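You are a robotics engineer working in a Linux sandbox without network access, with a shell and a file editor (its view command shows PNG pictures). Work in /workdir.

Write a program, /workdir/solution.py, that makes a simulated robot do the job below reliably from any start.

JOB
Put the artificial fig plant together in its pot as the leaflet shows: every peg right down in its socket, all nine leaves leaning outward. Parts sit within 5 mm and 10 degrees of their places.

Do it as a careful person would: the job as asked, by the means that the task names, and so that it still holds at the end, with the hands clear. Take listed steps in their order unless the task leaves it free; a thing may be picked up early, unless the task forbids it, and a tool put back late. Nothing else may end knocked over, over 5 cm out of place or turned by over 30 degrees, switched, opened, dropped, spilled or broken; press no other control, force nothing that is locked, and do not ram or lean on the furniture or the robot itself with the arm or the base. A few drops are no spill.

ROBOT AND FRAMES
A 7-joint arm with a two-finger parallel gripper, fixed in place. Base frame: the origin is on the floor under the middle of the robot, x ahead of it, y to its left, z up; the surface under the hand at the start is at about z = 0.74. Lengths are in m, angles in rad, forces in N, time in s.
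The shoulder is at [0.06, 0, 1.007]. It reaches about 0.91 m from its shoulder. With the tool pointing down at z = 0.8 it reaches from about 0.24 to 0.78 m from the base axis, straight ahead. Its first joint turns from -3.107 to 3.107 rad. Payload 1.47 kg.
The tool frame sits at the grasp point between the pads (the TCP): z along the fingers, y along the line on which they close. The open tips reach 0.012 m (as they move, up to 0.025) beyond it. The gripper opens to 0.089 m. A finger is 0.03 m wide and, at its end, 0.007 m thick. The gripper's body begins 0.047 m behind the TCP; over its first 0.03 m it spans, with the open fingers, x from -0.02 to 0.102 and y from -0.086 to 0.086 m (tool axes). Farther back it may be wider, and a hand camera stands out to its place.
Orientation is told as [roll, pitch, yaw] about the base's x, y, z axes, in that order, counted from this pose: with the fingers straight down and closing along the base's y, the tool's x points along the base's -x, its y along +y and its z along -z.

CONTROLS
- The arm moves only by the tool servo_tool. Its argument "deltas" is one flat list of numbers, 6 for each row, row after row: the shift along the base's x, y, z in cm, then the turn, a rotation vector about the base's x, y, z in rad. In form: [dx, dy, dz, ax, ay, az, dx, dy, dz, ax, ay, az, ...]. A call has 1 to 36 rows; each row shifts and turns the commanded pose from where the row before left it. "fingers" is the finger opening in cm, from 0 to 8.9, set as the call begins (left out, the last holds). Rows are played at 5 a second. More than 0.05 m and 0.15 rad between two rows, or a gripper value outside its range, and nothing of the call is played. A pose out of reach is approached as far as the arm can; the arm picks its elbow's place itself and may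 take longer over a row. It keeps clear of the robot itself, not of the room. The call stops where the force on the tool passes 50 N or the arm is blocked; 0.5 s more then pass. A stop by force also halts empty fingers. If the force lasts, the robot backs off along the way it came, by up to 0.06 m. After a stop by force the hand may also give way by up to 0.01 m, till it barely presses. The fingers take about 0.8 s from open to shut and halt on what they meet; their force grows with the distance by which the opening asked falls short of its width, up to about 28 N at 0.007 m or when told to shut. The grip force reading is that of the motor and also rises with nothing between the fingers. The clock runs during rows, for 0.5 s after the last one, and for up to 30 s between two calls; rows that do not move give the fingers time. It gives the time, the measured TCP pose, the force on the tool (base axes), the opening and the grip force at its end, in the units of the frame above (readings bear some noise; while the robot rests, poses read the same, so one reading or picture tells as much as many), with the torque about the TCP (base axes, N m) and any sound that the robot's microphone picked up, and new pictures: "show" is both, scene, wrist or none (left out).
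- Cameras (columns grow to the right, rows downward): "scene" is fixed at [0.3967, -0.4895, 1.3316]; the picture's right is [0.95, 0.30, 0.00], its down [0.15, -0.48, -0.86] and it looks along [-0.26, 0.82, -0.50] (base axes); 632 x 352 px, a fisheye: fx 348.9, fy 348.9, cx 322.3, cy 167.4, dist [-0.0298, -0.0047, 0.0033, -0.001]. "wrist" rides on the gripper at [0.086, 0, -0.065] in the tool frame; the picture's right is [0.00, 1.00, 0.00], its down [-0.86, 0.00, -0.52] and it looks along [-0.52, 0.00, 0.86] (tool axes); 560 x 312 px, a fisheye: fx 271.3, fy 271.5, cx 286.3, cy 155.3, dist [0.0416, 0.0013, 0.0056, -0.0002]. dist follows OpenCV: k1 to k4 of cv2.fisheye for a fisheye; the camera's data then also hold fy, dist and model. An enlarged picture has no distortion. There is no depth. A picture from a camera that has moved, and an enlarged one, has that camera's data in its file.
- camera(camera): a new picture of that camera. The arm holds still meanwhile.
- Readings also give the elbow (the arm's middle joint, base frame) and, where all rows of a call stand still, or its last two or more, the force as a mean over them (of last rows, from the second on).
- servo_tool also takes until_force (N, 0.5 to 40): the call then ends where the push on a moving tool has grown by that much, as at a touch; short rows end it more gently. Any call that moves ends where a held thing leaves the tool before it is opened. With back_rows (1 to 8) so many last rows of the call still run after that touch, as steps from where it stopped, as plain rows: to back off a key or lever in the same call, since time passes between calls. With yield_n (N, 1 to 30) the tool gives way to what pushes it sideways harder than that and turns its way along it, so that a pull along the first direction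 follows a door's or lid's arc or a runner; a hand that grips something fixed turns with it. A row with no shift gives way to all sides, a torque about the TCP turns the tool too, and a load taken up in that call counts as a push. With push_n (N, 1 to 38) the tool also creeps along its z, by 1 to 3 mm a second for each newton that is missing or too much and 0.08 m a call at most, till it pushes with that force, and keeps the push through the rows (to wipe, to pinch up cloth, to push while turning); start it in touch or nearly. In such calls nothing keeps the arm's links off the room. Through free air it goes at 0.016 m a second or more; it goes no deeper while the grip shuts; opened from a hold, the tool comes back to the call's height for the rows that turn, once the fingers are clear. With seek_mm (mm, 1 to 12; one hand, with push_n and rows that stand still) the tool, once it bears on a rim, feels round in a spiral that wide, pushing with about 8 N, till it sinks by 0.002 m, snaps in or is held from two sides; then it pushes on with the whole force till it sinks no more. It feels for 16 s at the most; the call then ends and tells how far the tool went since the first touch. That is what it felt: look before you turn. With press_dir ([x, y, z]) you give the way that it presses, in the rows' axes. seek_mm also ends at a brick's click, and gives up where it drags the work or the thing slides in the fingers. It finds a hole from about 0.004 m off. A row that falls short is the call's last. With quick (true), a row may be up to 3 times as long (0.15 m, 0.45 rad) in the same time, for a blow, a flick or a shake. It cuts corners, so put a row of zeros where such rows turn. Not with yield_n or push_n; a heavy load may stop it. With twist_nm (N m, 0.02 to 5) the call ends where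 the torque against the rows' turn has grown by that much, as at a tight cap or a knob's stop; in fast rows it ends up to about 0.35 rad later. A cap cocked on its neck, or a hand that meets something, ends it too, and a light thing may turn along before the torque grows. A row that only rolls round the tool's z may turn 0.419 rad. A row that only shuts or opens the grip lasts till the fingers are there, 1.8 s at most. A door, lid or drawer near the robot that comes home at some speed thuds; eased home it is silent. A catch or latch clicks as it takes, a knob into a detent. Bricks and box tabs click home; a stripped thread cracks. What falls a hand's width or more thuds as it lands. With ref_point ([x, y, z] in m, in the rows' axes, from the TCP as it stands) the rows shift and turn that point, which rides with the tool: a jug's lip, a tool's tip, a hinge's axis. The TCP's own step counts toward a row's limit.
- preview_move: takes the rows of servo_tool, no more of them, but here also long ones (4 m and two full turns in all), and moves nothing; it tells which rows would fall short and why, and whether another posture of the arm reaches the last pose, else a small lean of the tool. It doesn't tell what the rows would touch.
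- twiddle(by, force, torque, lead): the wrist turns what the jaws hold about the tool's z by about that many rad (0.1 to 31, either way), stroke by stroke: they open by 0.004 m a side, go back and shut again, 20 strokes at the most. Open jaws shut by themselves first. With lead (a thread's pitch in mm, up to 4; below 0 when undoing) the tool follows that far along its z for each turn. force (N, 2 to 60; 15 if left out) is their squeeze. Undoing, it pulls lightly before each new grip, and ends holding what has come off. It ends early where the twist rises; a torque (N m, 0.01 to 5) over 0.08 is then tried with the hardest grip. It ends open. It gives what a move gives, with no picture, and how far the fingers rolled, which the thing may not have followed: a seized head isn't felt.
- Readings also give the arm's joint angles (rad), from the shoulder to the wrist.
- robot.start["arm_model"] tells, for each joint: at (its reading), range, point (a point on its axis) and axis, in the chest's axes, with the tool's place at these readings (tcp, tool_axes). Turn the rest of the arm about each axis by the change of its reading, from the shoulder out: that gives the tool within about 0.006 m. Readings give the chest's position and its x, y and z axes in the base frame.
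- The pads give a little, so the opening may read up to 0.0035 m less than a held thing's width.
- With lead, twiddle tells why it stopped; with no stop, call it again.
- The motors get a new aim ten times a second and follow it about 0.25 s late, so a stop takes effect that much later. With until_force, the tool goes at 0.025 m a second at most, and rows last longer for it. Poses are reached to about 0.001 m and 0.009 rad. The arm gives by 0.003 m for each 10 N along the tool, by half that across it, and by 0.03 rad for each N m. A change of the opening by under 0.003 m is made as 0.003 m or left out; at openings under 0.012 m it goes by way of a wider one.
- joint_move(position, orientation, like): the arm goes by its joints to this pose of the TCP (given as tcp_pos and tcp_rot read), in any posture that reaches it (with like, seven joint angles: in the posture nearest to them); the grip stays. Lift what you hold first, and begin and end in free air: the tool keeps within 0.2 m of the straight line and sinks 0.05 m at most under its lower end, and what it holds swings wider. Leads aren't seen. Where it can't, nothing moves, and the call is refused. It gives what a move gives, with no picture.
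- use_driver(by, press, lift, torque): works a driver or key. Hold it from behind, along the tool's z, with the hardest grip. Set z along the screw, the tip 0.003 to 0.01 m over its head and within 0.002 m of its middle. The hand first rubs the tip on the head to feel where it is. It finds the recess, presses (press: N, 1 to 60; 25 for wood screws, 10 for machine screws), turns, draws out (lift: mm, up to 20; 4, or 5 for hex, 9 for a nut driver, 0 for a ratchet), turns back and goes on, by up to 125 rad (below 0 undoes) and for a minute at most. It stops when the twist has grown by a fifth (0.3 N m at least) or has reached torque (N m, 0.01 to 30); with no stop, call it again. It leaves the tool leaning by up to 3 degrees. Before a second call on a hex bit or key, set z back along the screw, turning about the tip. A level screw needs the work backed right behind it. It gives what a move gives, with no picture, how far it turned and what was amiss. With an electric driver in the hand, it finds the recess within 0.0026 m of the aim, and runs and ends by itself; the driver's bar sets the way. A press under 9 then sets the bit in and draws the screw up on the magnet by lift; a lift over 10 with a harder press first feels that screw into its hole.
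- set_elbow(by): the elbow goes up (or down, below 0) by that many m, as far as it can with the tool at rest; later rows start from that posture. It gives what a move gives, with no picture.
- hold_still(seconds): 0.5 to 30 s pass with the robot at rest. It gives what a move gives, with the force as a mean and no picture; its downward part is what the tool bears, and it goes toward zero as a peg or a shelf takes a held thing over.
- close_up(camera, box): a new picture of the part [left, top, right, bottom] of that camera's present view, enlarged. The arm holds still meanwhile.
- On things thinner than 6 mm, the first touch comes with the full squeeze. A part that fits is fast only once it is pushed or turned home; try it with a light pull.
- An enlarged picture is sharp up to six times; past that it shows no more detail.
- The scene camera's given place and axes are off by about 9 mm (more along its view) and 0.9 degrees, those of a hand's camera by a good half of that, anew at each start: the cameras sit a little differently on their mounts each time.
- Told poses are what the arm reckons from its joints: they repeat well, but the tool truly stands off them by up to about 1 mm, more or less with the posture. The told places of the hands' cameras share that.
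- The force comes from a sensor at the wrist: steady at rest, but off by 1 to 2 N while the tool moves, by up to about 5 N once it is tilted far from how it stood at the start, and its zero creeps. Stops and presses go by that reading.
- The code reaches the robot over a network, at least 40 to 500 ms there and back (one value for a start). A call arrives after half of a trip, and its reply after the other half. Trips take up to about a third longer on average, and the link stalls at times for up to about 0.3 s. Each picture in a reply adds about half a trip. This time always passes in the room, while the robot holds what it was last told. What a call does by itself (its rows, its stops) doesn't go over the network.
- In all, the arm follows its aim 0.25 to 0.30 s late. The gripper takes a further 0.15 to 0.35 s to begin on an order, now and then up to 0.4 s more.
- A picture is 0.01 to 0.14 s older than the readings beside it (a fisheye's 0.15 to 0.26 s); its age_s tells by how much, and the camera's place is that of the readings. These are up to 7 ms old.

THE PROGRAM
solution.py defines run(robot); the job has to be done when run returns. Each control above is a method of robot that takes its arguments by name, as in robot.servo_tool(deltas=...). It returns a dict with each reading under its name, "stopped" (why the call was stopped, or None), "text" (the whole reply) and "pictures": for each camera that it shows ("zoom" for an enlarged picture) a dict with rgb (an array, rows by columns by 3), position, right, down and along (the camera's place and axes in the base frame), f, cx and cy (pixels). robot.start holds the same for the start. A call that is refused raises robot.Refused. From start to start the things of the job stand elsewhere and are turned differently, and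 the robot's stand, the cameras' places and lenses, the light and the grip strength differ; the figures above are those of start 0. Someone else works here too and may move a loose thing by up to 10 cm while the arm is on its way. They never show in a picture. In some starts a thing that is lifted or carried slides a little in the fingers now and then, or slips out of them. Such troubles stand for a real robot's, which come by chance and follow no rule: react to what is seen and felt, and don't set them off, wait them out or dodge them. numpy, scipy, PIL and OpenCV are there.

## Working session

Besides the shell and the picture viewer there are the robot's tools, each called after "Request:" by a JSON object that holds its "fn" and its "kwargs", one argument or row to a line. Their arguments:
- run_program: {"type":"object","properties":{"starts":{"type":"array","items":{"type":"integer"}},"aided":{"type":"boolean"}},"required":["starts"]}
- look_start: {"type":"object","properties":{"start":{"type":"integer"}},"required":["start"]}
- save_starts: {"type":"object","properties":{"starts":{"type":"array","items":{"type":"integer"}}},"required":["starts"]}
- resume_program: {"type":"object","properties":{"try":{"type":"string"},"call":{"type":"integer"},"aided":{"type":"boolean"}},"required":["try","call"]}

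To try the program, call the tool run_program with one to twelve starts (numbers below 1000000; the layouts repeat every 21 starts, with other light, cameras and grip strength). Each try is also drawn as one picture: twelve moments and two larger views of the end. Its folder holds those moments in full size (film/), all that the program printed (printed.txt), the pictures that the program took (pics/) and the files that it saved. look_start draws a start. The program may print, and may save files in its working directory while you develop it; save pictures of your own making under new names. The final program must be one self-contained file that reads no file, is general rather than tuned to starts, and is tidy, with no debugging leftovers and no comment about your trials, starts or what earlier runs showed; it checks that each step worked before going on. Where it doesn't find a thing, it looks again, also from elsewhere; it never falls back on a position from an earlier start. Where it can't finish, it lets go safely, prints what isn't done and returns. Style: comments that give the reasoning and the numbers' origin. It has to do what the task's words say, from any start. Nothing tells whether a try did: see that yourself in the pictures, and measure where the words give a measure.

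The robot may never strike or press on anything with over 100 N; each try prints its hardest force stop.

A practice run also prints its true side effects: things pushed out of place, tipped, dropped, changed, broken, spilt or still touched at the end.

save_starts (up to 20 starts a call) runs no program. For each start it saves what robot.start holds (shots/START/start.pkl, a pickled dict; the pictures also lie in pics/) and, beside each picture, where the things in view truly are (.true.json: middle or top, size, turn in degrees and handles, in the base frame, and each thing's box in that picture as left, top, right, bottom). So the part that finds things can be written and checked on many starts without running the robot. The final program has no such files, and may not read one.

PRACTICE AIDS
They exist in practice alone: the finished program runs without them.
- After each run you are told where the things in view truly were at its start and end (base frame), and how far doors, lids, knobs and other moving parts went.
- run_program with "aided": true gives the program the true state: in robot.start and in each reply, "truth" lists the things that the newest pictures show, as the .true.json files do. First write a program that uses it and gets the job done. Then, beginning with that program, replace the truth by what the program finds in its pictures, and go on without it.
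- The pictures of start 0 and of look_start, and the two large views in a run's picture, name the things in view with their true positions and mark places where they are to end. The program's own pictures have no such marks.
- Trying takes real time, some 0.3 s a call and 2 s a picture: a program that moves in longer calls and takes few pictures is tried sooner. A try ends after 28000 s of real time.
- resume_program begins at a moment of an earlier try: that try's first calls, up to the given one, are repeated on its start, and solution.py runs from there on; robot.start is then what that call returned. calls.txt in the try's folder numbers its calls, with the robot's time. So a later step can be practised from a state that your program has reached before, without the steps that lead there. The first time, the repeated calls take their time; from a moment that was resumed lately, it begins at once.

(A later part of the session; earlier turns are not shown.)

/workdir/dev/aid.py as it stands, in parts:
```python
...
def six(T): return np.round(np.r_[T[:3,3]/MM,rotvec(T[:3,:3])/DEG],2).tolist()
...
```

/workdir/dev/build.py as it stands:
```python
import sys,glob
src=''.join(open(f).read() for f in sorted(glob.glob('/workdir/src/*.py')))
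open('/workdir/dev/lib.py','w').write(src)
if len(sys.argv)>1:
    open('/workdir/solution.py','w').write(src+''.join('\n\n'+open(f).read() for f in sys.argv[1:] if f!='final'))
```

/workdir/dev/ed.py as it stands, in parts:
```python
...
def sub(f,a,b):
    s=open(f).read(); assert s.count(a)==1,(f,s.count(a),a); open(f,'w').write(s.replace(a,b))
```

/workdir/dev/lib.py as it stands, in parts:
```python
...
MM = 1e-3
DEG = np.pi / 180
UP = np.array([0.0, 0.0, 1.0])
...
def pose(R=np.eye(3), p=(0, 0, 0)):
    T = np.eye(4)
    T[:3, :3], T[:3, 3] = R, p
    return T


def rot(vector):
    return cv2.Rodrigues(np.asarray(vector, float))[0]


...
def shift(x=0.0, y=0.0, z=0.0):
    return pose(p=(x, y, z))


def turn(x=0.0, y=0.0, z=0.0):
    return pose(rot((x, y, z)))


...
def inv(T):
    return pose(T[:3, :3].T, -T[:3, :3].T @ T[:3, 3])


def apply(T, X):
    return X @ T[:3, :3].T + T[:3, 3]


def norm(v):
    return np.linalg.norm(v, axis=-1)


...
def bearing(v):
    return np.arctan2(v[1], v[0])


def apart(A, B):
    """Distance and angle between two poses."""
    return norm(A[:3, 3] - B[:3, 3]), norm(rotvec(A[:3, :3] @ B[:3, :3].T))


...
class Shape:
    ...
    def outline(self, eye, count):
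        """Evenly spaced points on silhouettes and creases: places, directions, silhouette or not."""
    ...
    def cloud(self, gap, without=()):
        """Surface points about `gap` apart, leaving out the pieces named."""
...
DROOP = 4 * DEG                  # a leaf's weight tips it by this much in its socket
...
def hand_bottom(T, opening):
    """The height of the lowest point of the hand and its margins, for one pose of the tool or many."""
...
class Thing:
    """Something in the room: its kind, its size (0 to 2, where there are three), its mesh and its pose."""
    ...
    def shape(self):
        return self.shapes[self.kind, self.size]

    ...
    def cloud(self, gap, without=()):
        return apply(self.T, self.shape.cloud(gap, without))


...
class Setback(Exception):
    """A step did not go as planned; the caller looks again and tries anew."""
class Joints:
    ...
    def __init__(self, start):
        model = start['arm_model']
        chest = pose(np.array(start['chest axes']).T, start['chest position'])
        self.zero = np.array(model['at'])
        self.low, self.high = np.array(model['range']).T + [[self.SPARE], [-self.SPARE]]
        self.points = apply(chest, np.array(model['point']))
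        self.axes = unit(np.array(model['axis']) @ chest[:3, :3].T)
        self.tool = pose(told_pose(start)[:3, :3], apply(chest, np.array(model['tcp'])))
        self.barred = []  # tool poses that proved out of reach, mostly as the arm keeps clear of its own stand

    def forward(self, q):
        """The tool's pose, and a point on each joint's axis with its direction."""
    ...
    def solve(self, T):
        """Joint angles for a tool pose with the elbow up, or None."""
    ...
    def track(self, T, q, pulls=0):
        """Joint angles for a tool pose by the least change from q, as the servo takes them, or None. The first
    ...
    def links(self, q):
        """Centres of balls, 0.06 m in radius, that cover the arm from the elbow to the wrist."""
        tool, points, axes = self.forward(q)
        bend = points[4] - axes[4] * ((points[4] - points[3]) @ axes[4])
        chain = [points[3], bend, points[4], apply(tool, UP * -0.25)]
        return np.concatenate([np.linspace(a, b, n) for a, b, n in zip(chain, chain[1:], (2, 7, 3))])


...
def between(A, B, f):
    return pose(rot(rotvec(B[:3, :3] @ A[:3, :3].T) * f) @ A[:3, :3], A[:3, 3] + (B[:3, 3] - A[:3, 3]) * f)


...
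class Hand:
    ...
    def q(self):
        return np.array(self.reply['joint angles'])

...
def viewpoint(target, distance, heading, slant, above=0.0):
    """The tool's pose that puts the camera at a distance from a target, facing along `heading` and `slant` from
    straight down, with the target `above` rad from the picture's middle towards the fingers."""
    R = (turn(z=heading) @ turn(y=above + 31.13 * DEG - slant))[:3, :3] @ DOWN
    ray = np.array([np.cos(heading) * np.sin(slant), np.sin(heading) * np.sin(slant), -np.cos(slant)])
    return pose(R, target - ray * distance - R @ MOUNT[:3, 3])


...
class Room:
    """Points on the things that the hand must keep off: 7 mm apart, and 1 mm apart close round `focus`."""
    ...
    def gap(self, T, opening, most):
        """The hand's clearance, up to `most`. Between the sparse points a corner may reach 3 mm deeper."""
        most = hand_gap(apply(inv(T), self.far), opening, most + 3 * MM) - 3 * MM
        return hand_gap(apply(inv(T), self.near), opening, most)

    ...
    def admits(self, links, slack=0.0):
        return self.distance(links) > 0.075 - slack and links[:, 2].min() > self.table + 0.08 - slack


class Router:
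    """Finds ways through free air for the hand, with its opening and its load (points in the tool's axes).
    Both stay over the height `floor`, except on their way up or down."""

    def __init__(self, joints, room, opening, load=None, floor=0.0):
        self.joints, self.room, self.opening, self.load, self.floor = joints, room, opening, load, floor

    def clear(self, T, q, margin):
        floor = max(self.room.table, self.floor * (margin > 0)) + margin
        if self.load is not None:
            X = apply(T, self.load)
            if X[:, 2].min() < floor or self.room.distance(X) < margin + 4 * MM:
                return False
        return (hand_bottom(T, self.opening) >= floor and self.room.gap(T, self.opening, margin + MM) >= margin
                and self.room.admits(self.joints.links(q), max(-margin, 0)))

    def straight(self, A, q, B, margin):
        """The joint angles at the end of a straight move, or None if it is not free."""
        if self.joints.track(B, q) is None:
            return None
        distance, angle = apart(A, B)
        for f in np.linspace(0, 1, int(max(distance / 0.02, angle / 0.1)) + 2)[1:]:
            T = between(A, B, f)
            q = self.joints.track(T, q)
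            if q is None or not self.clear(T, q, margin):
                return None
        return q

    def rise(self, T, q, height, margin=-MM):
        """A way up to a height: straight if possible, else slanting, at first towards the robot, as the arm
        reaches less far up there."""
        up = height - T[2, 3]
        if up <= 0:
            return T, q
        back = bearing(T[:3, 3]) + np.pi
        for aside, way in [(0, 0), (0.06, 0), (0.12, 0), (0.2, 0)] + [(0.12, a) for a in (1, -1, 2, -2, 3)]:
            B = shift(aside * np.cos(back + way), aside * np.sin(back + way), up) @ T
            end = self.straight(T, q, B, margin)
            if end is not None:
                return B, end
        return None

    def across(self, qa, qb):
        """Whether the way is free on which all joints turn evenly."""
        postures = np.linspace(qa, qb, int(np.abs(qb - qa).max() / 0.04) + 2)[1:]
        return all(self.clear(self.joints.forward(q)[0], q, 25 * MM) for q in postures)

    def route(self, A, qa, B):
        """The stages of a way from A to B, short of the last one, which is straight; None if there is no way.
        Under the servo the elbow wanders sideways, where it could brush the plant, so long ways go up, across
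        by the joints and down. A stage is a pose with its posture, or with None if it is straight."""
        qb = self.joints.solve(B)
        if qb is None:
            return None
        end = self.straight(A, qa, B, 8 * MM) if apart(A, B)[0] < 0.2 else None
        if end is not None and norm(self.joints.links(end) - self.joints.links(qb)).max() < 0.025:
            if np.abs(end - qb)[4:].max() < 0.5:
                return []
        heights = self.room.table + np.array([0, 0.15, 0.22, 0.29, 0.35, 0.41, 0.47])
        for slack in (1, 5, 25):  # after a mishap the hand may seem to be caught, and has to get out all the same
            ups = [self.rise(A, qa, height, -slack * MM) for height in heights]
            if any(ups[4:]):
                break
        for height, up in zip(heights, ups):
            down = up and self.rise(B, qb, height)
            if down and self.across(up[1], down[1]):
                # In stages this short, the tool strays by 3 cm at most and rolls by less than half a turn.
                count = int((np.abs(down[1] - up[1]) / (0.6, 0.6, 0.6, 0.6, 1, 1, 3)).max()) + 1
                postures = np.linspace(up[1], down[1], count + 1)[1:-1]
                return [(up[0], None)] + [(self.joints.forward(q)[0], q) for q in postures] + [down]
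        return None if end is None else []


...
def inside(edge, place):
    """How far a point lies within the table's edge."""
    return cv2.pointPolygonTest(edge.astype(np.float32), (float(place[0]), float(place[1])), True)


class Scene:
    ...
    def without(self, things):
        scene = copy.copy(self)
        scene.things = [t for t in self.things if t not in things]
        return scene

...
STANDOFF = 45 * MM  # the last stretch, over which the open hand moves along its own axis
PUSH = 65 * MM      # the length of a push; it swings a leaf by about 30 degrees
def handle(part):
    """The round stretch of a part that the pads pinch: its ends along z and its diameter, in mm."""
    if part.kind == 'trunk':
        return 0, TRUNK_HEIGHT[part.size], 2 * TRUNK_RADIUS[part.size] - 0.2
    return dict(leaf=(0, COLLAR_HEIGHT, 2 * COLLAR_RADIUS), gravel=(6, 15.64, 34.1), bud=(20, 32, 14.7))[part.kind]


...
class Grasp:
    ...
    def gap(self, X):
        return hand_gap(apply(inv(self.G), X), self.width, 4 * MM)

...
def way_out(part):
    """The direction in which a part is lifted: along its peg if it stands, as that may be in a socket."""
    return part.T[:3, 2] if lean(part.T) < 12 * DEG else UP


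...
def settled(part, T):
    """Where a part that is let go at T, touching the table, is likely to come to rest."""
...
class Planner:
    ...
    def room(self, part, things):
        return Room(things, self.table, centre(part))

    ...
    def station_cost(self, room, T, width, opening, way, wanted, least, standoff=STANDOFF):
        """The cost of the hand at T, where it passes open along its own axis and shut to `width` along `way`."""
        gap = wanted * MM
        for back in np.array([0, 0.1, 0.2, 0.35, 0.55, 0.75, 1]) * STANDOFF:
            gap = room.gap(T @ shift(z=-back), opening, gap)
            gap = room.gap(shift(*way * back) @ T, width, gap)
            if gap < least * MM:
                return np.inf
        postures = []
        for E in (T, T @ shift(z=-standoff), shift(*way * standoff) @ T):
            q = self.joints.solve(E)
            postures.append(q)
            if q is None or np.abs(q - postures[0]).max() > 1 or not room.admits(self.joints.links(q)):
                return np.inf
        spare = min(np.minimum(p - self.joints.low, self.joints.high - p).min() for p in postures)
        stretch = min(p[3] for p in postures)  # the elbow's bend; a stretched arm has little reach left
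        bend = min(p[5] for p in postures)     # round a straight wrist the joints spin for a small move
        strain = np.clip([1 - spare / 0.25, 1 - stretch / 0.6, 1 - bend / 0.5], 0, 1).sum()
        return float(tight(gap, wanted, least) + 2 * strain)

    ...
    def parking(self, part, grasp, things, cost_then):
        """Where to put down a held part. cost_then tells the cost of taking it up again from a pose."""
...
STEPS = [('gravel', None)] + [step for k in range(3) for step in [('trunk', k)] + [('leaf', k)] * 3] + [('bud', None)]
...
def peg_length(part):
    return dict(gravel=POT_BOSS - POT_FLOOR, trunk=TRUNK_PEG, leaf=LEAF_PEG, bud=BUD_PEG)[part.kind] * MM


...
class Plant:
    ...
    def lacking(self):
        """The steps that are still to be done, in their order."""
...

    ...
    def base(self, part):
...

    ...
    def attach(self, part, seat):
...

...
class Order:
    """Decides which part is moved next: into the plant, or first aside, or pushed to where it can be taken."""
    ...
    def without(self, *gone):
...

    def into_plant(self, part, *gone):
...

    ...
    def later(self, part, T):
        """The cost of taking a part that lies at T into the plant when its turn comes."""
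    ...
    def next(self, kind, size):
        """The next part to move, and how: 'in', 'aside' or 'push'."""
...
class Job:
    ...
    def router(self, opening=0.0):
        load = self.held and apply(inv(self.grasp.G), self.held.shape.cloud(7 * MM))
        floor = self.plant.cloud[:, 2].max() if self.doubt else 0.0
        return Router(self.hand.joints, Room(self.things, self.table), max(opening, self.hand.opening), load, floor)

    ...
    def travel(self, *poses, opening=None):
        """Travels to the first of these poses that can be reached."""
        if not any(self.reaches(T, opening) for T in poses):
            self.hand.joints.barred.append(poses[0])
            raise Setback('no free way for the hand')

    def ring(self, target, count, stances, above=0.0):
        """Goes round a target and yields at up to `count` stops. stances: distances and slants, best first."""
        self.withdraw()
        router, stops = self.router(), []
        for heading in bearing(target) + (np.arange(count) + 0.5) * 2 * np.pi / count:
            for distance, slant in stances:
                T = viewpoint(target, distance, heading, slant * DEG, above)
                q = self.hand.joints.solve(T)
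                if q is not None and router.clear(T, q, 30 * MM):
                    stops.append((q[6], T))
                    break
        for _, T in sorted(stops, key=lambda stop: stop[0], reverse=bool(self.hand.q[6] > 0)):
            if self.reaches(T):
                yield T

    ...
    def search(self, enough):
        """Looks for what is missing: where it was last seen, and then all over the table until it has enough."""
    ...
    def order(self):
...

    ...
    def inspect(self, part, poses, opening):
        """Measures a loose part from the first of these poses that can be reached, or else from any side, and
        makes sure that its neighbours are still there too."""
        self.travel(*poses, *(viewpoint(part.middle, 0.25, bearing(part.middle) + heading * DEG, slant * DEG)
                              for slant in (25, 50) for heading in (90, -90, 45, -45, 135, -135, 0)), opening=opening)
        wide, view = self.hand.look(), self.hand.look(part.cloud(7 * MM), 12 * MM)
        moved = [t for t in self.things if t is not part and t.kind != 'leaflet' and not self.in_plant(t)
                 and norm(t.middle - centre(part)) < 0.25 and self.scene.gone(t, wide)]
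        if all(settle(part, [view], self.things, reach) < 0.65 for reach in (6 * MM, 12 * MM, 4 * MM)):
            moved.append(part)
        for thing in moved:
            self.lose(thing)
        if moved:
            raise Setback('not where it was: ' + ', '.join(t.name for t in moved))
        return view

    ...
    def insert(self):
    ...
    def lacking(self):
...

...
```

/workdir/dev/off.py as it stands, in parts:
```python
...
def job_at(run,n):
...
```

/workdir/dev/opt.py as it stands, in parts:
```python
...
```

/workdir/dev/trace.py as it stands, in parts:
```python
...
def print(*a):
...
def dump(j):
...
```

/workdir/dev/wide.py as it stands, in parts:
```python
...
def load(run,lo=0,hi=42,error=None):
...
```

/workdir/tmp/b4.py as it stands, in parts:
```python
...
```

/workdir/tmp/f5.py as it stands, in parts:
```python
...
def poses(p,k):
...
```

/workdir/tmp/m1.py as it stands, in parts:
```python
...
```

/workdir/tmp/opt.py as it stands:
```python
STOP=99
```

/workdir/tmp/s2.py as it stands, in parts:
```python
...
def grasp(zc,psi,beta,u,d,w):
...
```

```bash
cd /workdir; cat > tmp/r2.py <<'E'
import sys; sys.path.insert(0,'/workdir/dev')
from off import *
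j=job_at('036_start110',436); h=j.hand
h.reply['joint angles']=[0.77,1.12,0.03,0.37,0.01,1.86,0.2]; h.reply['width']=0.0173
r=j.router(0.03); T=h.T; back=bearing(T[:3,3])+np.pi
for up in (0.02,0.09,0.15):
  for aside,tilt in ((0,0),(0.06,0),(0.12,0),(0.2,0),(0,20),(0.06,20),(0,40)):
    b=np.array([np.cos(back),np.sin(back),0])
    B=pose(rot(np.cross(UP,b)*tilt*DEG)@T[:3,:3],T[:3,3]+aside*b+UP*up); q=h.q; out=[]
    pre=h.joints.track(B,q)
    for f in np.linspace(0,1,9)[1:]:
        X=between(T,B,f); q=h.joints.track(X,q)
        if q is None: out.append('X'); break
        out.append('%.0f/%.2f'%(r.room.gap(X,0.03,0.03)/MM,q[3]))
    print(up,aside,tilt,pre is not None,*out)
E
python tmp/r2.py
```

```text
0.02 0 0 False 14/0.37 X
0.02 0.06 0 False 8/0.11 X
0.02 0.12 0 False X
0.02 0.2 0 False X
0.02 0 20 False 14/0.03 X
0.02 0.06 20 False X
0.02 0 40 False X
0.09 0 0 False X
0.09 0.06 0 False 15/0.17 20/0.09 26/0.03 X
0.09 0.12 0 False 10/0.03 X
0.09 0.2 0 False X
0.09 0 20 False 20/0.08 X
0.09 0.06 20 False X
0.09 0 40 False X
0.15 0 0 False X
0.15 0.06 0 False 21/0.26 30/0.22 30/0.20 30/0.21 30/0.26 30/0.37 X
0.15 0.12 0 False 17/0.06 X
0.15 0.2 0 False X
0.15 0 20 False 25/0.13 30/0.04 X
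0.15 0.06 20 False X
0.15 0 40 False X
```

```bash
cd /workdir; cat > tmp/r3.py <<'E'
import sys; sys.path.insert(0,'/workdir/dev')
from off import *
j=job_at('036_start110',436); J=j.hand.joints
for e in (0.03,0.2,0.3,0.37,0.42,0.46,0.5,0.55,0.6,0.65,0.7,0.8,0.9,1.0):
    q=np.array([0.77,1.12,0.03,e,0.01,1.86,0.2]); T,p,a=J.forward(q); print(e,round(norm(p[5]-p[1]),4),round(norm(T[:3,3]-0.25*T[:3,2]-p[1]),4))
print(J.points.round(3)); print(J.axes.round(2)); print(J.zero)
E
python tmp/r3.py; python - <<'E'
import glob,re
for f in sorted(glob.glob('/workdir/runs/0[23]*/log.txt')):
    out=[]
    for l in open(f):
        m=re.search(r'#(\d+)\s+(servo|joint).* q (\[.*?\])',l)
        if m:
            q=eval(m[3])
            if q[3]<0.62: out.append('%s%s:%.2f'%(m[2][0],m[1],q[3]))
    if out: print(f[14:-8],*out[:14])
E
```

```text
0.03 0.6378 0.7108
0.2 0.6455 0.7168
0.3 0.6479 0.7179
0.37 0.6487 0.7177
0.42 0.6487 0.7171
0.46 0.6485 0.7162
0.5 0.648 0.7151
0.55 0.6469 0.7133
0.6 0.6455 0.7111
0.65 0.6437 0.7084
0.7 0.6415 0.7053
0.8 0.6359 0.6978
0.9 0.6287 0.6887
1.0 0.62 0.6779
[[ 0.06   0.     1.007]
 [ 0.06   0.     1.007]
 [ 0.026 -0.068  1.29 ]
 [ 0.049 -0.023  1.304]
 [ 0.21   0.288  1.278]
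 [ 0.21   0.288  1.278]
 [ 0.245  0.355  1.181]]
[[ 0.    0.    1.  ]
 [-0.89  0.45  0.  ]
 [-0.12 -0.23  0.97]
 [-0.89  0.46  0.  ]
 [ 0.44  0.85 -0.29]
 [-0.89  0.46  0.  ]
 [ 0.    0.   -1.  ]]
[ 1.10602 -0.26302 -0.01466  2.13    -0.00401  1.27444 -2.04884]
026_start49 s326:0.44
026_start54 j257:0.47 s259:0.46 j261:0.41 s263:0.41 s307:0.58 s1002:0.55
026_start55 s360:0.56 s403:0.61 s419:0.49 s421:0.60 s426:0.57 j871:0.58 s873:0.58 j914:0.38 s916:0.38 s919:0.38 j930:0.50 s932:0.50 s935:0.50 j962:0.51
026_start56 s257:0.31 j259:0.47 s261:0.47 s561:0.60 j818:0.47
026_start58 s295:0.49 s475:0.43 j477:0.46 s479:0.46 s585:0.60 s606:0.52 j700:0.42 j753:0.51 j801:0.57 j1023:0.43 s1025:0.43
030_start66 j842:0.51 s844:0.51 s968:0.52 s1229:0.55 j1248:0.50 s1250:0.50 j1418:0.53 s1420:0.53 s1651:0.58 s1667:0.51
030_start67 s268:0.61 s303:0.47
030_start68 s210:0.52
030_start75 j755:0.60
030_start76 s222:0.56 s323:0.59 j700:0.55 s725:0.45
030_start78 s304:0.51 s395:0.61 s433:0.41 s435:0.40 s442:0.39 s444:0.57 s570:0.52 j675:0.48
030_start81 s370:0.50 s372:0.61 s374:0.61
031_start66 j301:0.48 s511:0.58 s700:0.59 j715:0.47 s730:0.58 j731:0.48 j732:0.41 s747:0.54
031_start68 s407:0.49 s461:0.59
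031_start72 s331:0.55
031_start78 s231:0.56 s324:0.58 s353:0.60 s383:0.54 j455:0.59
031_start84 j183:0.60 j635:0.61
031_start88 s270:0.60 s272:0.60 s274:0.60 s275:0.57 s311:0.56
031_start91 s301:0.54
031_start92 s275:0.53
031_start95 j505:0.57
032_start100 s291:0.58 s293:0.60 s295:0.55 s296:0.53 s492:0.49 j497:0.50 s579:0.36 s760:0.42
032_start102 s366:0.55
032_start103 j242:0.50 s251:0.59 s296:0.55 s298:0.55 s299:0.54
032_start78 s229:0.50 s311:0.59 s350:0.42 j436:0.55 s690:0.57
032_start96 j761:0.55 s922:0.58
032_start97 j110:0.57 s119:0.59 s314:0.58 j772:0.61 s774:0.44
032_start98 s301:0.58
036_start109 s447:0.60 s701:0.50
036_start110 s435:0.37
036_start118 s193:0.61 s234:0.53 s482:0.56
```

```bash
cd /workdir; cp solution.py tmp/sol_dev.py; cat > solution.py <<'E'
import numpy as np
def run(robot):
    def show(r): print(r['tcp_pos'],r['tcp_rot'],np.round(r['joint angles'],2).tolist(),r['stopped'],r['wrist_force'])
    show(robot.start)
    d=[-0.06*0.746*100/4,-0.06*0.666*100/4,15/4,0,0,0]
    print(robot.preview_move(deltas=d*4)['text'][:400])
    for k in range(4): show(robot.servo_tool(deltas=d))
    d=[-3*0.746,-3*0.666,0,0,0,0]
    for k in range(3): show(robot.servo_tool(deltas=d))
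    raise SystemExit('probe only')
E
sed -n 434,438p runs/036_start110/calls.txt | cut -c1-150
```

```text
434 579.6 s servo_tool
435 582.1 s servo_tool
436 582.2 s close_up
```

Request:
{"fn": "resume_program", "kwargs": {
  "try": "036_start110",
  "call": 436,
  "aided": true
}}

```text
start 110: the program crashed; ended at 596 s after 8 calls; force stops 0; side effects: none; picture: runs/037_start110/film.png
truly, at the start (base frame, m): white plant pot middle [0.445, 0.411, 0.784], turned -30.0 degrees; gravel bed middle [0.305, 0.322, 0.748], turned 8.0 degrees; long trunk piece middle [-0.054, 0.586, 0.782], turned 112.0 degrees; large plastic leaf middle [0.347, 0.562, 0.744], turned 157.0 degrees; large plastic leaf middle [0.192, 0.75, 0.797], turned 45.0 degrees; large plastic leaf middle [0.129, 0.812, 0.797], turned 45.0 degrees; medium trunk piece middle [0.059, 0.438, 0.777], turned 97.0 degrees; medium plastic leaf middle [0.604, 0.337, 0.8], turned 42.0 degrees; medium plastic leaf middle [0.657, 0.277, 0.8], turned 42.0 degrees; medium plastic leaf middle [0.71, 0.218, 0.8], turned 42.0 degrees; short trunk piece middle [0.014, 0.73, 0.778], turned -27.0 degrees; small plastic leaf middle [0.443, 0.26, 0.747], turned -7.0 degrees; small plastic leaf middle [0.485, 0.115, 0.745], turned -20.0 degrees; small plastic leaf middle [0.629, 0.18, 0.749], turned -53.0 degrees; plastic bud middle [0.599, 0.097, 0.784], turned -48.0 degrees; stem holder middle [0.117, 0.675, 0.753], turned -45.0 degrees
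truly, at the end (base frame, m): white plant pot middle [0.528, 0.467, 0.784], turned -26.0 degrees; gravel bed middle [0.529, 0.466, 0.82], turned 40.0 degrees; long trunk piece middle [0.528, 0.475, 0.851], turned 93.0 degrees; large plastic leaf middle [0.524, 0.557, 0.909], turned 93.0 degrees; large plastic leaf middle [0.609, 0.425, 0.909], turned -27.0 degrees; large plastic leaf middle [0.452, 0.418, 0.909], turned -147.0 degrees; medium trunk piece middle [0.059, 0.438, 0.777], turned 97.0 degrees; medium plastic leaf middle [-0.004, 0.555, 0.744], turned 150.0 degrees; medium plastic leaf middle [0.669, 0.01, 0.744], turned 0.0 degrees; medium plastic leaf middle [0.71, 0.218, 0.8], turned 42.0 degrees; short trunk piece middle [0.014, 0.731, 0.779], turned -27.0 degrees; small plastic leaf middle [0.166, 0.449, 0.744], turned -150.0 degrees; small plastic leaf middle [0.485, 0.115, 0.745], turned -20.0 degrees; small plastic leaf middle [0.629, 0.18, 0.749], turned -53.0 degrees; plastic bud middle [0.599, 0.098, 0.784], turned -48.0 degrees; stem holder middle [0.59, 0.218, 0.753], turned -48.0 degrees
[0.5137, 0.4579, 0.9389] [0.0, -0.208, -2.557] [0.77, 1.14, 0.02, 0.32, 0.02, 1.88, 0.2] None [-0.1, 0.1, 0.3]
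would fall short: row 4 (row 4: the arm is stretched; short by 0.031 m and 0.0 rad; no clear posture reaches the last pose from here; it does with the tool turned by [0.244, -0.052, -0.035] rad about the base axes)
[0.5039, 0.4495, 0.9793] [0.0, -0.204, -2.557] [0.77, 0.99, 0.03, 0.48, 0.01, 1.87, 0.21] None [-0.2, -0.1, 0.7]
[0.4926, 0.4387, 1.0134] [0.002, -0.211, -2.557] [0.77, 0.94, 0.04, 0.47, 0.01, 1.94, 0.21] None [0.2, 0.3, 0.1]
[0.4797, 0.4278, 1.0503] [0.0, -0.209, -2.557] [0.77, 0.93, 0.04, 0.37, 0.02, 2.05, 0.22] None [-0.2, 0.2, 0.3]
[0.4756, 0.4244, 1.0605] [0.0, -0.208, -2.557] [0.76, 0.87, 0.06, 0.44, -0.0, 2.03, 0.22] None [-0.1, -0.2, 0.4]
[0.4544, 0.4043, 1.0623] [0.002, -0.211, -2.557] [0.74, 0.57, 0.07, 0.95, 0.01, 1.83, 0.22] None [0.0, 0.1, -0.1]
[0.4311, 0.3845, 1.0619] [0.0, -0.209, -2.557] [0.73, 0.41, 0.07, 1.2, 0.02, 1.74, 0.22] None [-0.1, 0.3, 0.2]
[0.4093, 0.3645, 1.0618] [0.002, -0.209, -2.557] [0.73, 0.28, 0.07, 1.38, 0.02, 1.68, 0.22] None [-0.1, 0.2, 0.0]
probe only
```

```bash
cd /workdir; cp tmp/sol_dev.py solution.py; python - <<'E'
import glob,re
for f in sorted(glob.glob('/workdir/runs/03[026]*/log.txt')):
    out=[]; sl=0
    for l in open(f):
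        m=re.search(r'TAKE (\w+)(?: (\w+))? \[.*tilt (\d+) (\w+)',l)
        if m:
            n=m[1][0]+(m[2] or ' ')[0].upper(); out.append(n.strip()+('' if m[4]=='True' else '~'))
        if 'slipped' in l: out.append('!')
        if ' PUSH ' in l: out.append('P')
    print(f[14:-8],sum('~' in o for o in out),*out)
E
```

```text
030_start64 4 gB lT sL~ lL lL lL mT mL mL~ mL mL mL sT sL sL~ sL sL~ sL b
030_start66 12 gB lT sL~ mL~ sL~ lL~ mT~ sT~ P lL lL~ lL lL~ lL mT mL mL mL~ mL~ mL~ mL~ P P P P P P P
030_start67 2 gB lT sL~ lL lL lL mT mL mL mL sT sL sL sL~ sL b
030_start68 0 gB gB gB gB gB gB gB gB gB gB gB
030_start69 5 gB lT mL~ sL~ lL lL lL~ lL mT mL mL mL~ mL sT sL sL sL~ sL b
030_start72 2 gB lT sL~ lL lL lL mT mL mL~
030_start73 2 gB lT sL~ mL~ lL lL lL mT mL mL mL sT sL sL sL b
030_start75 4 gB lT mL~ sL~ P P lL lL lL mT mL mL mL~ mL sT sL sL sL~ sL b
030_start76 7 gB lT mL~ lL lL ! lL~ lL lL~ lL ! lL~ lL mT mL mL ! mL mL sT sL sL~ sL sL~ sL sL~ sL b
030_start78 6 gB lT sL~ mL~ lL sL~ lL ! lL lL~ lL mT mT mL mL mL sT sL sL sL~ sL~ P P P P P P P P P P P P
030_start80 5 gB lT lL ! lL lL lL~ lL~ lL mT mL mL ! mL~ mL~ mL mL~ mL sT sL sL sL b
030_start81 1 gB lT mL~ lL lL lL mT mL mL mL sT sL sL sL b
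032_start100 6 gB lT sL~ lL lL lL~ ! lL~ lL~ lL mT mL mL mL sT sL sL ! sL~ sL sL~ sL b
032_start101 1 gB gB lT lL lL lL mT mL mL mL~ mL sT sL sL sL b
032_start102 2 gB lT mL~ lL lL lL mT mL mL mL sT sL sL~ sL sL sL b
032_start103 4 gB lT lL~ mL~ mL~ lL lL lL mT mL mL mL~ mL sT sL sL sL b
032_start78 4 gB lT sL~ mL~ lL sL~ lL lL~ lL mT mL mL mL sT sL sL sL sL b
032_start96 8 gB lT mL~ ! sL~ P mL~ P lL lL lL mT mL mL mL~ mL sT sL sL sL~ sL ! sL~ sL~ sL~ sL b
032_start97 4 gB gB lT mL~ lL lL lL~ ! lL mT mL mL mL sT sL sL~ sL sL~ sL b
032_start98 2 gB lT mL~ sL~ lL lL lL mT mL mL mL sT sL sL sL b
036_start106 4 gB lT sL~ mL~ lL lL lL mT mL mL mL sT sL sL~ sL sL~ sL b
036_start109 6 gB lT sL~ ! mL~ sL~ lL lL lL~ lL mT mL mL mL mL mL sT sL sL sL~ sL b ! P P b~ b
036_start110 4 gB gB lT sL~ lL mL~ mL~ lL lL~ lL mT mT mT mT mT mT mT mT mT mT mT mT
036_start111 5 gB lT mL~ sL~ lL lL lL~ lL mT mL mL mL~ mL sT sL sL sL~ sL b
036_start115 2 gB lT sL~ mL~ lL lL lL mT mL mL mL sT sL sL sL b
036_start116 3 gB lT mL~ sL~ sL~ lL lL lL mT mL mL mL sT sL sL sL b
036_start117 5 gB lT mL~ sL~ P mL~ lL lL lL mT mL mL mL~ mL sT sL sL sL~ sL b
036_start118 6 gB lT mL~ lL lL lL~ lL mT mL mL mL~ mL~ mL sT sL sL~ sL sL~ sL b
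```

```bash
cd /workdir; cat dev/dry.py tmp/m1.py dev/ed.py; python tmp/b4.py | cut -c1-200
```

```text
import sys,time,pickle,glob; sys.path.insert(0,'/workdir/dev')
sys.argv,ARG=sys.argv[:1],sys.argv[1:]; __name__='x'
exec(open('tmp/top.py').read())
SURV={int(f.split('start')[1].split('/')[0]):f for f in sorted(glob.glob('/workdir/runs/01[0-3]*/survey.pkl'))}
def desc(p):
    G=p.grasp.G; z=-G[:3,2]; y=G[:3,1]; psi=np.degrees(np.arctan2(-y[0],y[1])); zz=turn(z=-psi*DEG)[:3,:3]@z; beta=np.degrees(np.arctan2(-zz[0],zz[2]))
    return '%.1f(s%d p%d)'%(p.cost,round(psi),round(beta))
def world(s):
    things,hull,err=loadf(s); J=Joints(pickle.load(open(SURV[s],'rb'))['start']); return things,hull,Planner(J,0.74,hull[:,0]*MM)
def dry(things,P):
    plant=Plant([t for t in things if t.kind=='pot'][0]); out=[]
    try:
      for kind,size in STEPS:
        if not any((t.kind,t.size)==(kind,size) and t not in plant.parts for t in things): raise Setback('missing')
        for k in range(12):
            o=Order(P,plant,things); part,go=o.next(kind,size)
            if go=='push':
                sh=P.push(part,o.without(part)); out.append('{push '+part.name+'}'); part.parked+=1
                if sh is None: raise Setback('no drag')
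                part.T=shift(*(sh[1]-sh[0])[:3,3]*0.8)@part.T; part.parked=0; continue
            if go=='in':
                p=o.into_plant(part); seat=inv(plant.base(part).T)@p.end
                if p.cost>3: out.append(part.name[:1]+part.kind[0].upper()+desc(p))
                part.T=p.end@turn(y=DROOP*(part.kind=='leaf')); plant.attach(part,seat); break
            p=o.aside(part)
            E=P.parking(part,p.grasp,o.without(part),lambda E:o.later(part,E)); out.append('['+part.name[:1]+part.kind[0].upper()+(desc(p) if p.cost>5 else '')+']')
            if E is None: raise Setback('no parking')
            ax=plant.pot.T[:2,3]; cr=lambda p: ax[0]*p[1]-ax[1]*p[0]>0
            out[-1]+='%.2f%s'%(inside(P.edge,E[:2,3]),'X' if cr(E[:2,3])!=cr(part.middle) else '')
            part.T=settled(part,E); part.parked+=1
    except Setback as e: out.append('FAIL '+str(e))
    return plant,out
if ARG:
  ims=[]
  for s in eval(ARG[0]):
    things,hull,P=world(s); t0=time.time(); plant,out=dry(things,P)
    print(s,'%.0fs'%(time.time()-t0),*out,flush=True)
    if len(ARG)>1:
        print([(t.name,t.T[:3,3].round(3),round(lean(t.T)/DEG),t.parked) for t in things if t not in plant.parts and t.kind=='leaf']); ims.append(topview(things,hull,sc=500))
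  if ims: mont(ims,2,950)
import sys; sys.path.insert(0,'/workdir/dev')
def mem(tag):
from off import *
mem('import')
job,vs,tr=replay('031_start84'); mem('survey'); del vs
import gc; gc.collect(); mem('after')
pot=next(t for t in job.things if t.kind=='pot'); plant=Plant(pot); P=Planner(job.hand.joints,0.74,job.scene.edge); things=job.things
for kind,size in STEPS:
    for k in range(12):
        o=Order(P,plant,things); part,go=o.next(kind,size)
        if go=='in':
            p=o.into_plant(part); seat=inv(plant.base(part).T)@p.end
            part.T=p.end@turn(y=DROOP*(part.kind=='leaf')); plant.attach(part,seat); break
        p=o.aside(part); E=P.parking(part,p.grasp,o.without(part),lambda E:o.later(part,E)); part.T=settled(part,E); part.parked+=1
    mem(part.name)
A='src/a_geom.py';B='src/b_sight.py';C='src/c_arm.py';D='src/d_room.py';E_='src/e_find.py';F='src/f_plan.py';G='src/g_plant.py';H='src/h_job.py'
def sub(f,a,b):
    s=open(f).read(); assert s.count(a)==1,(f,s.count(a),a); open(f,'w').write(s.replace(a,b))
021_start42 small leaf n=3 s[0.3,0.43,0.82] s[0.4,0.36,1.09] dt 3.8 since pinch 7.9 -> ([0.414, -0.538, 0.792], '64')
021_start45 medium leaf n=2 s[0.64,-0.05,0.78] s[0.64,-0.05,0.82] dt 1.9 since pinch 3.4 -> ([0.662, -0.036, 0.789], '52')
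021_start46 gravel bed n=57 s[0.6,0.1,1.0] s[0.52,0.08,1.0] dt 3.2 since pinch 201.1 -> ([0.452, -0.002, 0.748], '180')
021_start47 small leaf n=3 s[0.45,0.12,0.82] s[0.49,0.07,0.82] dt 2.3 since pinch 5.9 -> None
023_start50 small leaf n=3 s[0.37,-0.2,0.83] s[0.44,-0.12,1.08] dt 4.7 since pinch 8.4 -> ([0.242, -0.113, 0.782], '71')
023_start55 small leaf n=4 s[0.32,0.55,1.03] s[0.16,0.58,1.03] dt 2.2 since pinch 17.0 -> ([0.483, 0.456, 1.06], '58')
026_start55 small leaf n=7 j[0.03,0.57,1.15] s[0.03,0.57,0.82] dt 2.9 since pinch 19.8 -> ([-0.369, 0.394, 0.014], '125')
030_start76 large leaf n=3 s[0.36,0.62,0.83] s[0.33,0.57,0.89] dt 1.6 since pinch 5.3 -> ([0.349, 0.542, 0.789], '43')
030_start76 large leaf n=2 s[0.32,0.65,0.78] s[0.32,0.65,0.83] dt 2.1 since pinch 3.7 -> ([0.369, 0.651, 0.789], '44')
030_start76 medium leaf n=3 s[0.0,0.54,0.82] s[0.0,0.54,0.89] dt 1.6 since pinch 5.3 -> ([0.047, 0.487, 0.789], '54')
030_start78 large leaf n=3 s[0.24,0.52,0.84] j[0.32,0.51,0.87] dt 2.9 since pinch 7.2 -> ([0.305, 0.508, 0.803], '54')
030_start80 large leaf n=3 s[0.58,0.04,0.84] s[0.58,0.04,1.03] dt 3.0 since pinch 7.5 -> ([0.844, 0.026, 0.767], '146')
030_start80 medium leaf n=3 s[0.59,-0.5,0.83] s[0.59,-0.5,1.01] dt 2.7 since pinch 7.3 -> ([0.617, -0.468, 0.806], '135')
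031_start72 large leaf n=3 s[0.45,0.43,0.83] s[0.45,0.43,0.96] dt 1.9 since pinch 6.7 -> ([0.341, 0.375, 0.79], '46')
031_start72 medium leaf n=4 s[0.52,-0.29,0.96] j[0.54,-0.17,1.0] dt 2.4 since pinch 9.1 -> None
031_start90 small leaf n=4 s[0.35,-0.25,0.89] j[0.38,-0.33,0.91] dt 1.7 since pinch 7.8 -> ([0.253, -0.241, 0.017], '130')
031_start95 gravel bed n=2 s[0.25,-0.29,0.77] s[0.25,-0.29,0.81] dt 1.5 since pinch 3.6 -> ([0.247, -0.286, 0.793], '0')
032_start100 large leaf n=2 s[0.55,0.55,0.78] s[0.55,0.55,0.82] dt 1.9 since pinch 4.1 -> ([0.609, 0.519, 0.789], '44')
032_start100 small leaf n=2 s[0.37,-0.47,0.77] s[0.37,-0.47,0.81] dt 1.7 since pinch 3.7 -> ([0.367, -0.331, 0.8], '125')
032_start96 medium leaf n=3 s[0.56,-0.24,0.82] s[0.56,-0.24,0.96] dt 3.3 since pinch 8.4 -> ([0.549, -0.332, 0.744], '53')
032_start96 small leaf n=3 s[0.39,-0.59,0.82] s[0.39,-0.59,0.96] dt 3.0 since pinch 8.4 -> ([0.39, -0.658, 0.799], '125')
032_start97 large leaf n=4 s[0.2,0.67,0.89] j[0.26,0.64,0.89] dt 2.7 since pinch 16.8 -> ([0.218, 0.688, 0.79], '41')
036_start109 small leaf n=2 s[0.44,-0.09,0.78] s[0.44,-0.09,0.82] dt 1.6 since pinch 3.3 -> ([0.47, -0.088, 0.79], '63')
036_start109 bud n=4 s[0.38,-0.36,1.15] j[0.5,-0.22,1.15] dt 2.5 since pinch 9.0 -> ([0.424, -0.281, 0.752], '88')
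```

```bash
cd /workdir; cp -r src src_bak_036; cat > tmp/c1.py <<'E'
# collects the loaded moves of dry runs
import sys; sys.path.insert(0,'/workdir/dev')
from off import *
import re
moves=[]
for run in sys.argv[2:]:
    n=int(next(re.search(r'#(\d+)',l)[1] for l in open(glob.glob('runs/%s*'%run)[0]+'/log.txt') if ' TAKE ' in l))
    job=job_at(run,n); plant,P,things=job.plant,job.planner,job.things
    def note(part,grasp,B):
        A=shift(*way_out(part)*STANDOFF)@part.T@grasp.G
        moves.append(dict(run=run,n=n,part=(part.kind,part.size),G=grasp.G,A=A,B=B,things=[(t.kind,t.size,t.T) for t in things if t is not part]))
    try:
      for kind,size in STEPS:
        for k in range(12):
            o=Order(P,plant,things); part,go=o.next(kind,size)
            if go=='push': raise Setback('push')
            if go=='in':
                p=o.into_plant(part); seat=inv(plant.base(part).T)@p.end
                clear=max(plant.cloud[:,2].max()+10*MM-p.end[2,3],35*MM)
                note(part,p.grasp,[p.end@shift(z=peg_length(part)+h)@p.grasp.G for h in (clear,35*MM,15*MM)])
                part.T=p.end@turn(y=DROOP*(part.kind=='leaf')); plant.attach(part,seat); break
            p=o.aside(part); E=P.parking(part,p.grasp,o.without(part),lambda E:o.later(part,E))
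            note(part,p.grasp,[shift(z=STANDOFF)@E@p.grasp.G]); part.T=settled(part,E); part.parked+=1
    except Setback as e: print(run,e)
    print(run,len(moves),flush=True)
pickle.dump(moves,open(sys.argv[1],'wb'))
E
(python tmp/c1.py tmp/mv1.pkl 036_start106 036_start109 036_start111 036_start115 036_start118 & python tmp/c1.py tmp/mv2.pkl 036_start116 032_start96 032_start97 032_start100 032_start103; wait) 2>&1 | tail -20
```

```text
036_start106 18
036_start116 17
032_start96 push
032_start96 21
036_start109 35
036_start111 54
032_start97 39
036_start115 70
032_start100 57
036_start118 88
032_start103 75
```

```bash
cd /workdir; cat > tmp/e3.py <<'E'
exec(open('dev/ed.py').read())
s=open(D).read()
i=s.index('class Router:')
s=s[:i]+'''class Router:
    """Finds ways through free air for the hand, with its opening and its load (points in the tool's axes).
    Both stay over the height `floor`, except on their way up or down. edge: the table's outline."""

    def __init__(self, joints, room, opening, load=None, floor=0.0, edge=None):
        self.joints, self.room, self.opening = joints, room, opening
        self.load, self.floor, self.edge = load, floor, edge

    def clear(self, T, q, margin, climbing=False):
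        floor = max(self.room.table, 0 if climbing else self.floor) + margin
        if self.load is not None:
            X = apply(T, self.load)
            if X[:, 2].min() < floor or self.room.distance(X) < margin + 4 * MM:
                return False
        return (hand_bottom(T, self.opening) >= floor and self.room.gap(T, self.opening, margin + MM) >= margin
                and self.room.admits(self.joints.links(q), max(-margin, 0)))

    def posture(self, T, margin, climbing=False):
        """The joint angles for a pose, or None if it is out of reach or not free."""
        q = self.joints.solve(T)
        return q if q is not None and self.clear(T, q, margin, climbing) else None

    def straight(self, A, q, B, first, last):
        """The joint angles at the end of a straight move, or None if it is not free. The margin begins as `first`,
        which is below zero for a climb from among things, and grows by a fifth of the way gone, up to `last`."""
        if self.joints.track(B, q) is None:
            return None
        distance, angle = apart(A, B)
        for f in np.linspace(0, 1, int(max(distance / 0.02, angle / 0.1)) + 2)[1:]:
            T = between(A, B, f)
            q = self.joints.track(T, q)
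            if q is None or not self.clear(T, q, min(first + f * distance / 5, last), first < 0):
                return None
        return q

    @staticmethod
    def exits(T, height):
        """Poses at a height to climb to: right over T or aside, at first towards the robot, as the arm reaches
        less far up there. For the same reason the last ones lean the wrist that way."""
        if height <= T[2, 3]:
            return [T]
        ways = [(0, 0, 0)] + [(way, aside, 0) for way in (0, 60, -60, 120, -120, 180) for aside in (0.06, 0.12, 0.2)]
        ways += [(0, aside, 25) for aside in (0, 0.06, 0.12)]
        back = bearing(T[:3, 3]) + np.pi
        return [shift(*T[:2, 3], height) @ turn(z=back + way * DEG) @ shift(aside) @ turn(y=tilt * DEG)
                @ turn(z=-back - way * DEG) @ pose(T[:3, :3]) for way, aside, tilt in ways]

    def rise(self, T, q, height, slack=MM):
        """A way up to a height, with room to spare if possible: the pose and the posture there, or None."""
        if height <= T[2, 3]:
            return T, q
        for margin, B in itertools.product((15 * MM, -slack), self.exits(T, height)):
            end = self.straight(T, q, B, -slack, margin)
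            if end is not None:
                return B, end
        return None

    def hazard(self, *poses):
        """How exposed the load is to bouncing off the table, should it slip on the way along some poses. A part
        bounces by about 0.04 m and 0.4 of its fall. Where that is no concern, the shorter way is better."""
        X = np.array([apply(T, self.load.mean(0)) for T in poses])
        P = np.linspace(X[:-1], X[1:], 6)
        inland = np.maximum([[inside(self.edge, p) for p in row] for row in P], 0)
        return (np.exp(-inland / (0.04 + 0.4 * (P[..., 2] - self.room.table))).mean(0) + 0.02) @ norm(X[1:] - X[:-1])

    def climbs(self, A, q, B, heights, slack):
        """Ways up from A, each with the height from which to come down to B. A load is kept low and inland."""
        if self.load is not None:
            ways = [(U, high) for k, low in enumerate(heights) for U in self.exits(A, low) for high in heights[k:k + SPAN]]
            for U, high in sorted(ways, key=lambda way: self.hazard(A, way[0], shift(z=max(way[1] - B[2, 3], 0)) @ B, B)):
                end = q if U is A else self.straight(A, q, U, -MM, 15 * MM)
                if end is not None:
                    yield (U, end), high
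        for height in heights:
            yield self.rise(A, q, height, slack), height

    def across(self, qa, qb):
        """Whether the way is free on which all joints turn evenly. A few spot checks come first, to save time."""
        postures = np.linspace(qa, qb, int(np.abs(qb - qa).max() / 0.04) + 2)[1:]
        return all(self.clear(self.joints.forward(q)[0], q, 25 * MM) for q in np.r_[postures[::-6], postures])

    def route(self, A, qa, B):
        """The stages of a way from A to B, short of the last one, which is straight; None if there is no way.
        Under the servo the elbow wanders sideways, where it could brush the plant, so long ways go up, across
        by the joints and down. A stage is a pose with its posture, or with None if it is straight."""
        qb = self.joints.solve(B)
        if qb is None:
            return None
        end = self.straight(A, qa, B, 8 * MM, 8 * MM) if apart(A, B)[0] < 0.2 else None
        if end is not None and norm(self.joints.links(end) - self.joints.links(qb)).max() < 0.025:
            if np.abs(end - qb)[4:].max() < 0.5:
                return []
        heights = self.room.table + np.array([0, 0.15, 0.22, 0.29, 0.35, 0.41, 0.47])
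        # After a mishap the hand may seem to be caught, and has to get out all the same.
        slack = next((s for s in (MM, 5 * MM) if any(self.rise(A, qa, height, s) for height in heights[4:])), 25 * MM)
        descent = functools.lru_cache()(lambda height: self.rise(B, qb, height))
        for up, height in self.climbs(A, qa, B, heights, slack):
            down = up and descent(height)
            if down and self.across(up[1], down[1]):
                # In stages this short, the tool strays by 3 cm at most and rolls by less than half a turn.
                count = int((np.abs(down[1] - up[1]) / (0.6, 0.6, 0.6, 0.6, 1, 1, 3)).max()) + 1
                postures = np.linspace(up[1], down[1], count + 1)[1:-1]
                return [(up[0], None)] + [(self.joints.forward(q)[0], q) for q in postures] + [down]
        return None if end is None else []
'''
open(D,'w').write(s)
sub(C,"""        self.points = apply(chest""","""        self.low[3] = 0.42  # the elbow is offset: the arm is longest at 0.39 rad, and folds the other way below that
        self.points = apply(chest""")
sub(F,"""        stretch = min(p[3] for p in postures)  # the elbow's bend; a stretched arm has little reach left
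        bend = min(p[5] for p in postures)     # round a straight wrist the joints spin for a small move
        strain = np.clip([1 - spare / 0.25, 1 - stretch / 0.6, 1 - bend / 0.5], 0, 1).sum()""",
"""        bend = min(p[5] for p in postures)  # round a straight wrist the joints spin for a small move
        strain = np.clip([1 - spare / 0.25, 1 - bend / 0.5], 0, 1).sum()""")
sub(H,"""        return Router(self.hand.joints, Room(self.things, self.table), max(opening, self.hand.opening), load, floor)""",
"""        return Router(self.hand.joints, Room(self.things, self.table), max(opening, self.hand.opening), load, floor,
                      self.scene and self.scene.edge)""")
sub(H,"""            self.hand.joints.barred.append(poses[0])
""","""            self.hand.joints.barred += poses[:1]
""")
sub(H,"""                q = self.hand.joints.solve(T)
                if q is not None and router.clear(T, q, 30 * MM):
""","""                q = router.posture(T, 30 * MM)
                if q is not None:
""")
sub(H,"""        self.travel(*poses, *(viewpoint(part.middle, 0.25, bearing(part.middle) + heading * DEG, slant * DEG)
                              for slant in (25, 50) for heading in (90, -90, 45, -45, 135, -135, 0)), opening=opening)
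""","""        poses = poses + [viewpoint(part.middle, 0.25, bearing(part.middle) + heading * DEG, slant * DEG)
                         for slant in (25, 50) for heading in (90, -90, 45, -45, 135, -135, 0)]
        router = self.router(opening)
        self.travel(*(T for T in poses if router.posture(T, 12 * MM) is not None), opening=opening)
""")
E
python tmp/e3.py; python dev/build.py; cat > tmp/c2.py <<'E'
import sys,time; sys.path.insert(0,'/workdir/dev')
from off import *
import lib
old={}; exec(''.join(open(f).read() for f in sorted(glob.glob('src_bak_036/*.py'))),old)
moves=pickle.load(open(sys.argv[1],'rb')); jobs={}
tot=collections.defaultdict(lambda:np.zeros(5))
for m in moves:
    if m['run'] not in jobs: jobs[m['run']]=job_at(m['run'],m['n'])
    job=jobs[m['run']]; J=job.hand.joints; part=Thing(*m['part']); load=apply(inv(m['G']),part.shape.cloud(7*MM))
    room=Room([Thing(*t) for t in m['things']],job.table); w=handle(part)[2]*MM; A=m['A']; qa=J.solve(A)
    if qa is None: continue
    new=Router(J,room,w,load,0,job.scene.edge); line=[]
    for name in ('old',1,3):
        r=old['Router'](J,room,w,load) if name=='old' else new; sys.modules[Router.__module__].SPAN=name; Router.climbs.__globals__['SPAN']=name; t0=time.process_time()
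        for B in m['B']:
            st=r.route(A,qa,B)
            if st is not None: break
        if st is None: line.append('none'); tot[name][4]+=1; continue
        path=[A]; q=None
        for T,qq in st:
            if qq is None: path.append(T); q=J.track(T,qa)
            else: path+=[J.forward(x)[0] for x in np.linspace(q,qq,5)[1:]]; q=qq
        path.append(B); X=np.array([apply(T,load.mean(0)) for T in path]); Ls=norm(np.diff(X,axis=0)).sum()
        hz=new.hazard(*path)-0.02*Ls; tot[name]+=(hz,Ls,time.process_time()-t0,hz/max(Ls,0.05),0); line.append('%.3f/%.2f'%(hz,Ls))
    if len(sys.argv)>2: print(part.name,*line)
for k,v in tot.items(): print(k,v.round(2))
E
(python tmp/c2.py tmp/mv1.pkl v > tmp/o1.txt & python tmp/c2.py tmp/mv2.pkl > tmp/o2.txt; wait); head -36 tmp/o1.txt; tail -3 tmp/o1.txt; cat tmp/o2.txt
```

```text
gravel bed 0.059/0.26 0.037/0.26 0.037/0.26
long trunk 0.053/0.28 0.031/0.26 0.031/0.26
small leaf 0.113/0.56 0.092/0.59 0.092/0.59
medium leaf 0.116/0.92 0.076/0.73 0.076/0.73
large leaf 0.040/0.40 0.034/0.36 0.034/0.36
large leaf 0.039/0.46 0.039/0.46 0.039/0.46
large leaf 0.158/0.84 0.113/0.76 0.088/0.72
medium trunk 0.092/0.48 0.092/0.52 0.092/0.52
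medium leaf 0.078/0.58 0.058/0.50 0.058/0.50
medium leaf 0.089/0.53 0.077/0.54 0.077/0.54
medium leaf 0.086/0.53 0.071/0.56 0.071/0.56
short trunk 0.209/0.72 0.118/0.67 0.099/0.63
small leaf 0.321/0.87 0.200/0.73 0.200/0.73
small leaf 0.155/0.42 0.093/0.42 0.093/0.42
small leaf 0.180/0.73 0.138/0.65 0.138/0.65
small leaf 0.051/0.27 0.049/0.31 0.049/0.31
small leaf 0.201/0.70 0.137/0.63 0.143/0.68
bud 0.232/0.71 0.136/0.59 0.136/0.59
gravel bed 0.009/0.24 0.006/0.22 0.006/0.22
long trunk 0.063/0.27 0.034/0.22 0.034/0.22
medium leaf 0.018/0.40 0.007/0.25 0.007/0.25
small leaf 0.142/0.67 0.084/0.50 0.084/0.50
large leaf 0.054/0.48 0.058/0.50 0.040/0.42
large leaf 0.044/0.44 0.038/0.39 0.038/0.39
large leaf 0.156/0.60 0.099/0.53 0.092/0.53
medium trunk 0.088/0.57 0.041/0.43 0.041/0.43
medium leaf 0.055/0.58 0.065/0.55 0.060/0.59
medium leaf 0.101/0.69 0.084/0.57 0.084/0.57
medium leaf 0.103/0.62 0.089/0.56 0.089/0.56
short trunk 0.405/0.90 0.259/0.75 0.249/0.78
small leaf 0.167/0.71 0.111/0.66 0.093/0.65
small leaf 0.096/0.68 0.111/0.67 0.111/0.67
small leaf 0.012/0.34 0.009/0.36 0.007/0.29
small leaf 0.156/0.74 0.100/0.64 0.100/0.64
bud 0.292/0.86 0.175/0.84 0.175/0.84
gravel bed 0.028/0.22 0.022/0.21 0.022/0.21
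old [11.19 49.01 14.92 18.    0.  ]
1 [ 7.97 44.73 21.26 14.29  0.  ]
3 [ 7.76 44.23 38.23 14.1   0.  ]
old [ 9.8  43.35 13.35 15.35  0.  ]
1 [ 7.28 39.72 19.11 12.3   0.  ]
3 [ 7.04 39.75 33.27 11.87  0.  ]
```

```bash
cd /workdir; cat > tmp/e4.py <<'E'
exec(open('dev/ed.py').read())
s=open(D).read()
i=s.index('    def climbs('); j=s.index('    def across(')
s=s[:i]+'''    def climbs(self, A, q, B, heights, slack):
        """Ways up from A to each of the heights, best first. A load bound for B is kept low and inland."""
        if self.load is not None:
            ways = [(self.hazard(A, U, self.exits(B, height)[0], B), height, U)
                    for height in heights for U in self.exits(A, height)]
            for _, height, U in sorted(ways, key=lambda way: way[0]):
                end = q if U is A else self.straight(A, q, U, -MM, 15 * MM)
                if end is not None:
                    yield (U, end), height
        for height in heights:
            yield self.rise(A, q, height, slack), height

'''+s[j:]
open(D,'w').write(s)
sub(D,"self.hazard(A, U, self.exits(B, height)[0], B), height, U)","self.hazard(A, U, shift(z=max(height - B[2, 3], 0)) @ B, B), height, U)")
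sub(D,'''    def posture(self, T, margin, climbing=False):
        """The joint angles for a pose, or None if it is out of reach or not free."""
        q = self.joints.solve(T)
        return q if q is not None and self.clear(T, q, margin, climbing) else None''','''    def posture(self, T, margin):
        """The joint angles for a pose, or None if it is out of reach or not free."""
        q = self.joints.solve(T)
        return q if q is not None and self.clear(T, q, margin) else None''')
E
python tmp/e4.py; awk 'length>120 {print FILENAME": "FNR}' src/*.py; python dev/build.py; cat > tmp/r4.py <<'E'
import sys,time; sys.path.insert(0,'/workdir/dev')
from off import *
j=job_at('036_start110',436); h=j.hand
h.reply['joint angles']=[0.77,1.12,0.03,0.37,0.01,1.86,0.2]; h.reply['width']=0.0173
r=j.router(0.03)
for slack in (1,5,25):
    print(slack,[None if u is None else six(inv(h.T)@u[0]) for u in [r.rise(h.T,h.q,j.table+z,slack*MM) for z in (0.29,0.35,0.41,0.47)]])
part,how=j.order().next(*j.lacking[0]); print(part.name,how)
g=j.order().into_plant(part).grasp
t0=time.time(); st=r.route(h.T,h.q,part.T@g.G@shift(0,0.08,-0.08)); print([(T[:3,3].round(2),q if q is None else q.round(2)) for T,q in st],time.time()-t0)
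E
python tmp/r4.py; python dev/opt.py 99
```

```text
Traceback (most recent call last):
  File "/workdir/tmp/r4.py", line 7, in <module>
    print(slack,[None if u is None else six(inv(h.T)@u[0]) for u in [r.rise(h.T,h.q,j.table+z,slack*MM) for z in (0.29,0.35,0.41,0.47)]])
                                        ^^^
NameError: name 'six' is not defined
```

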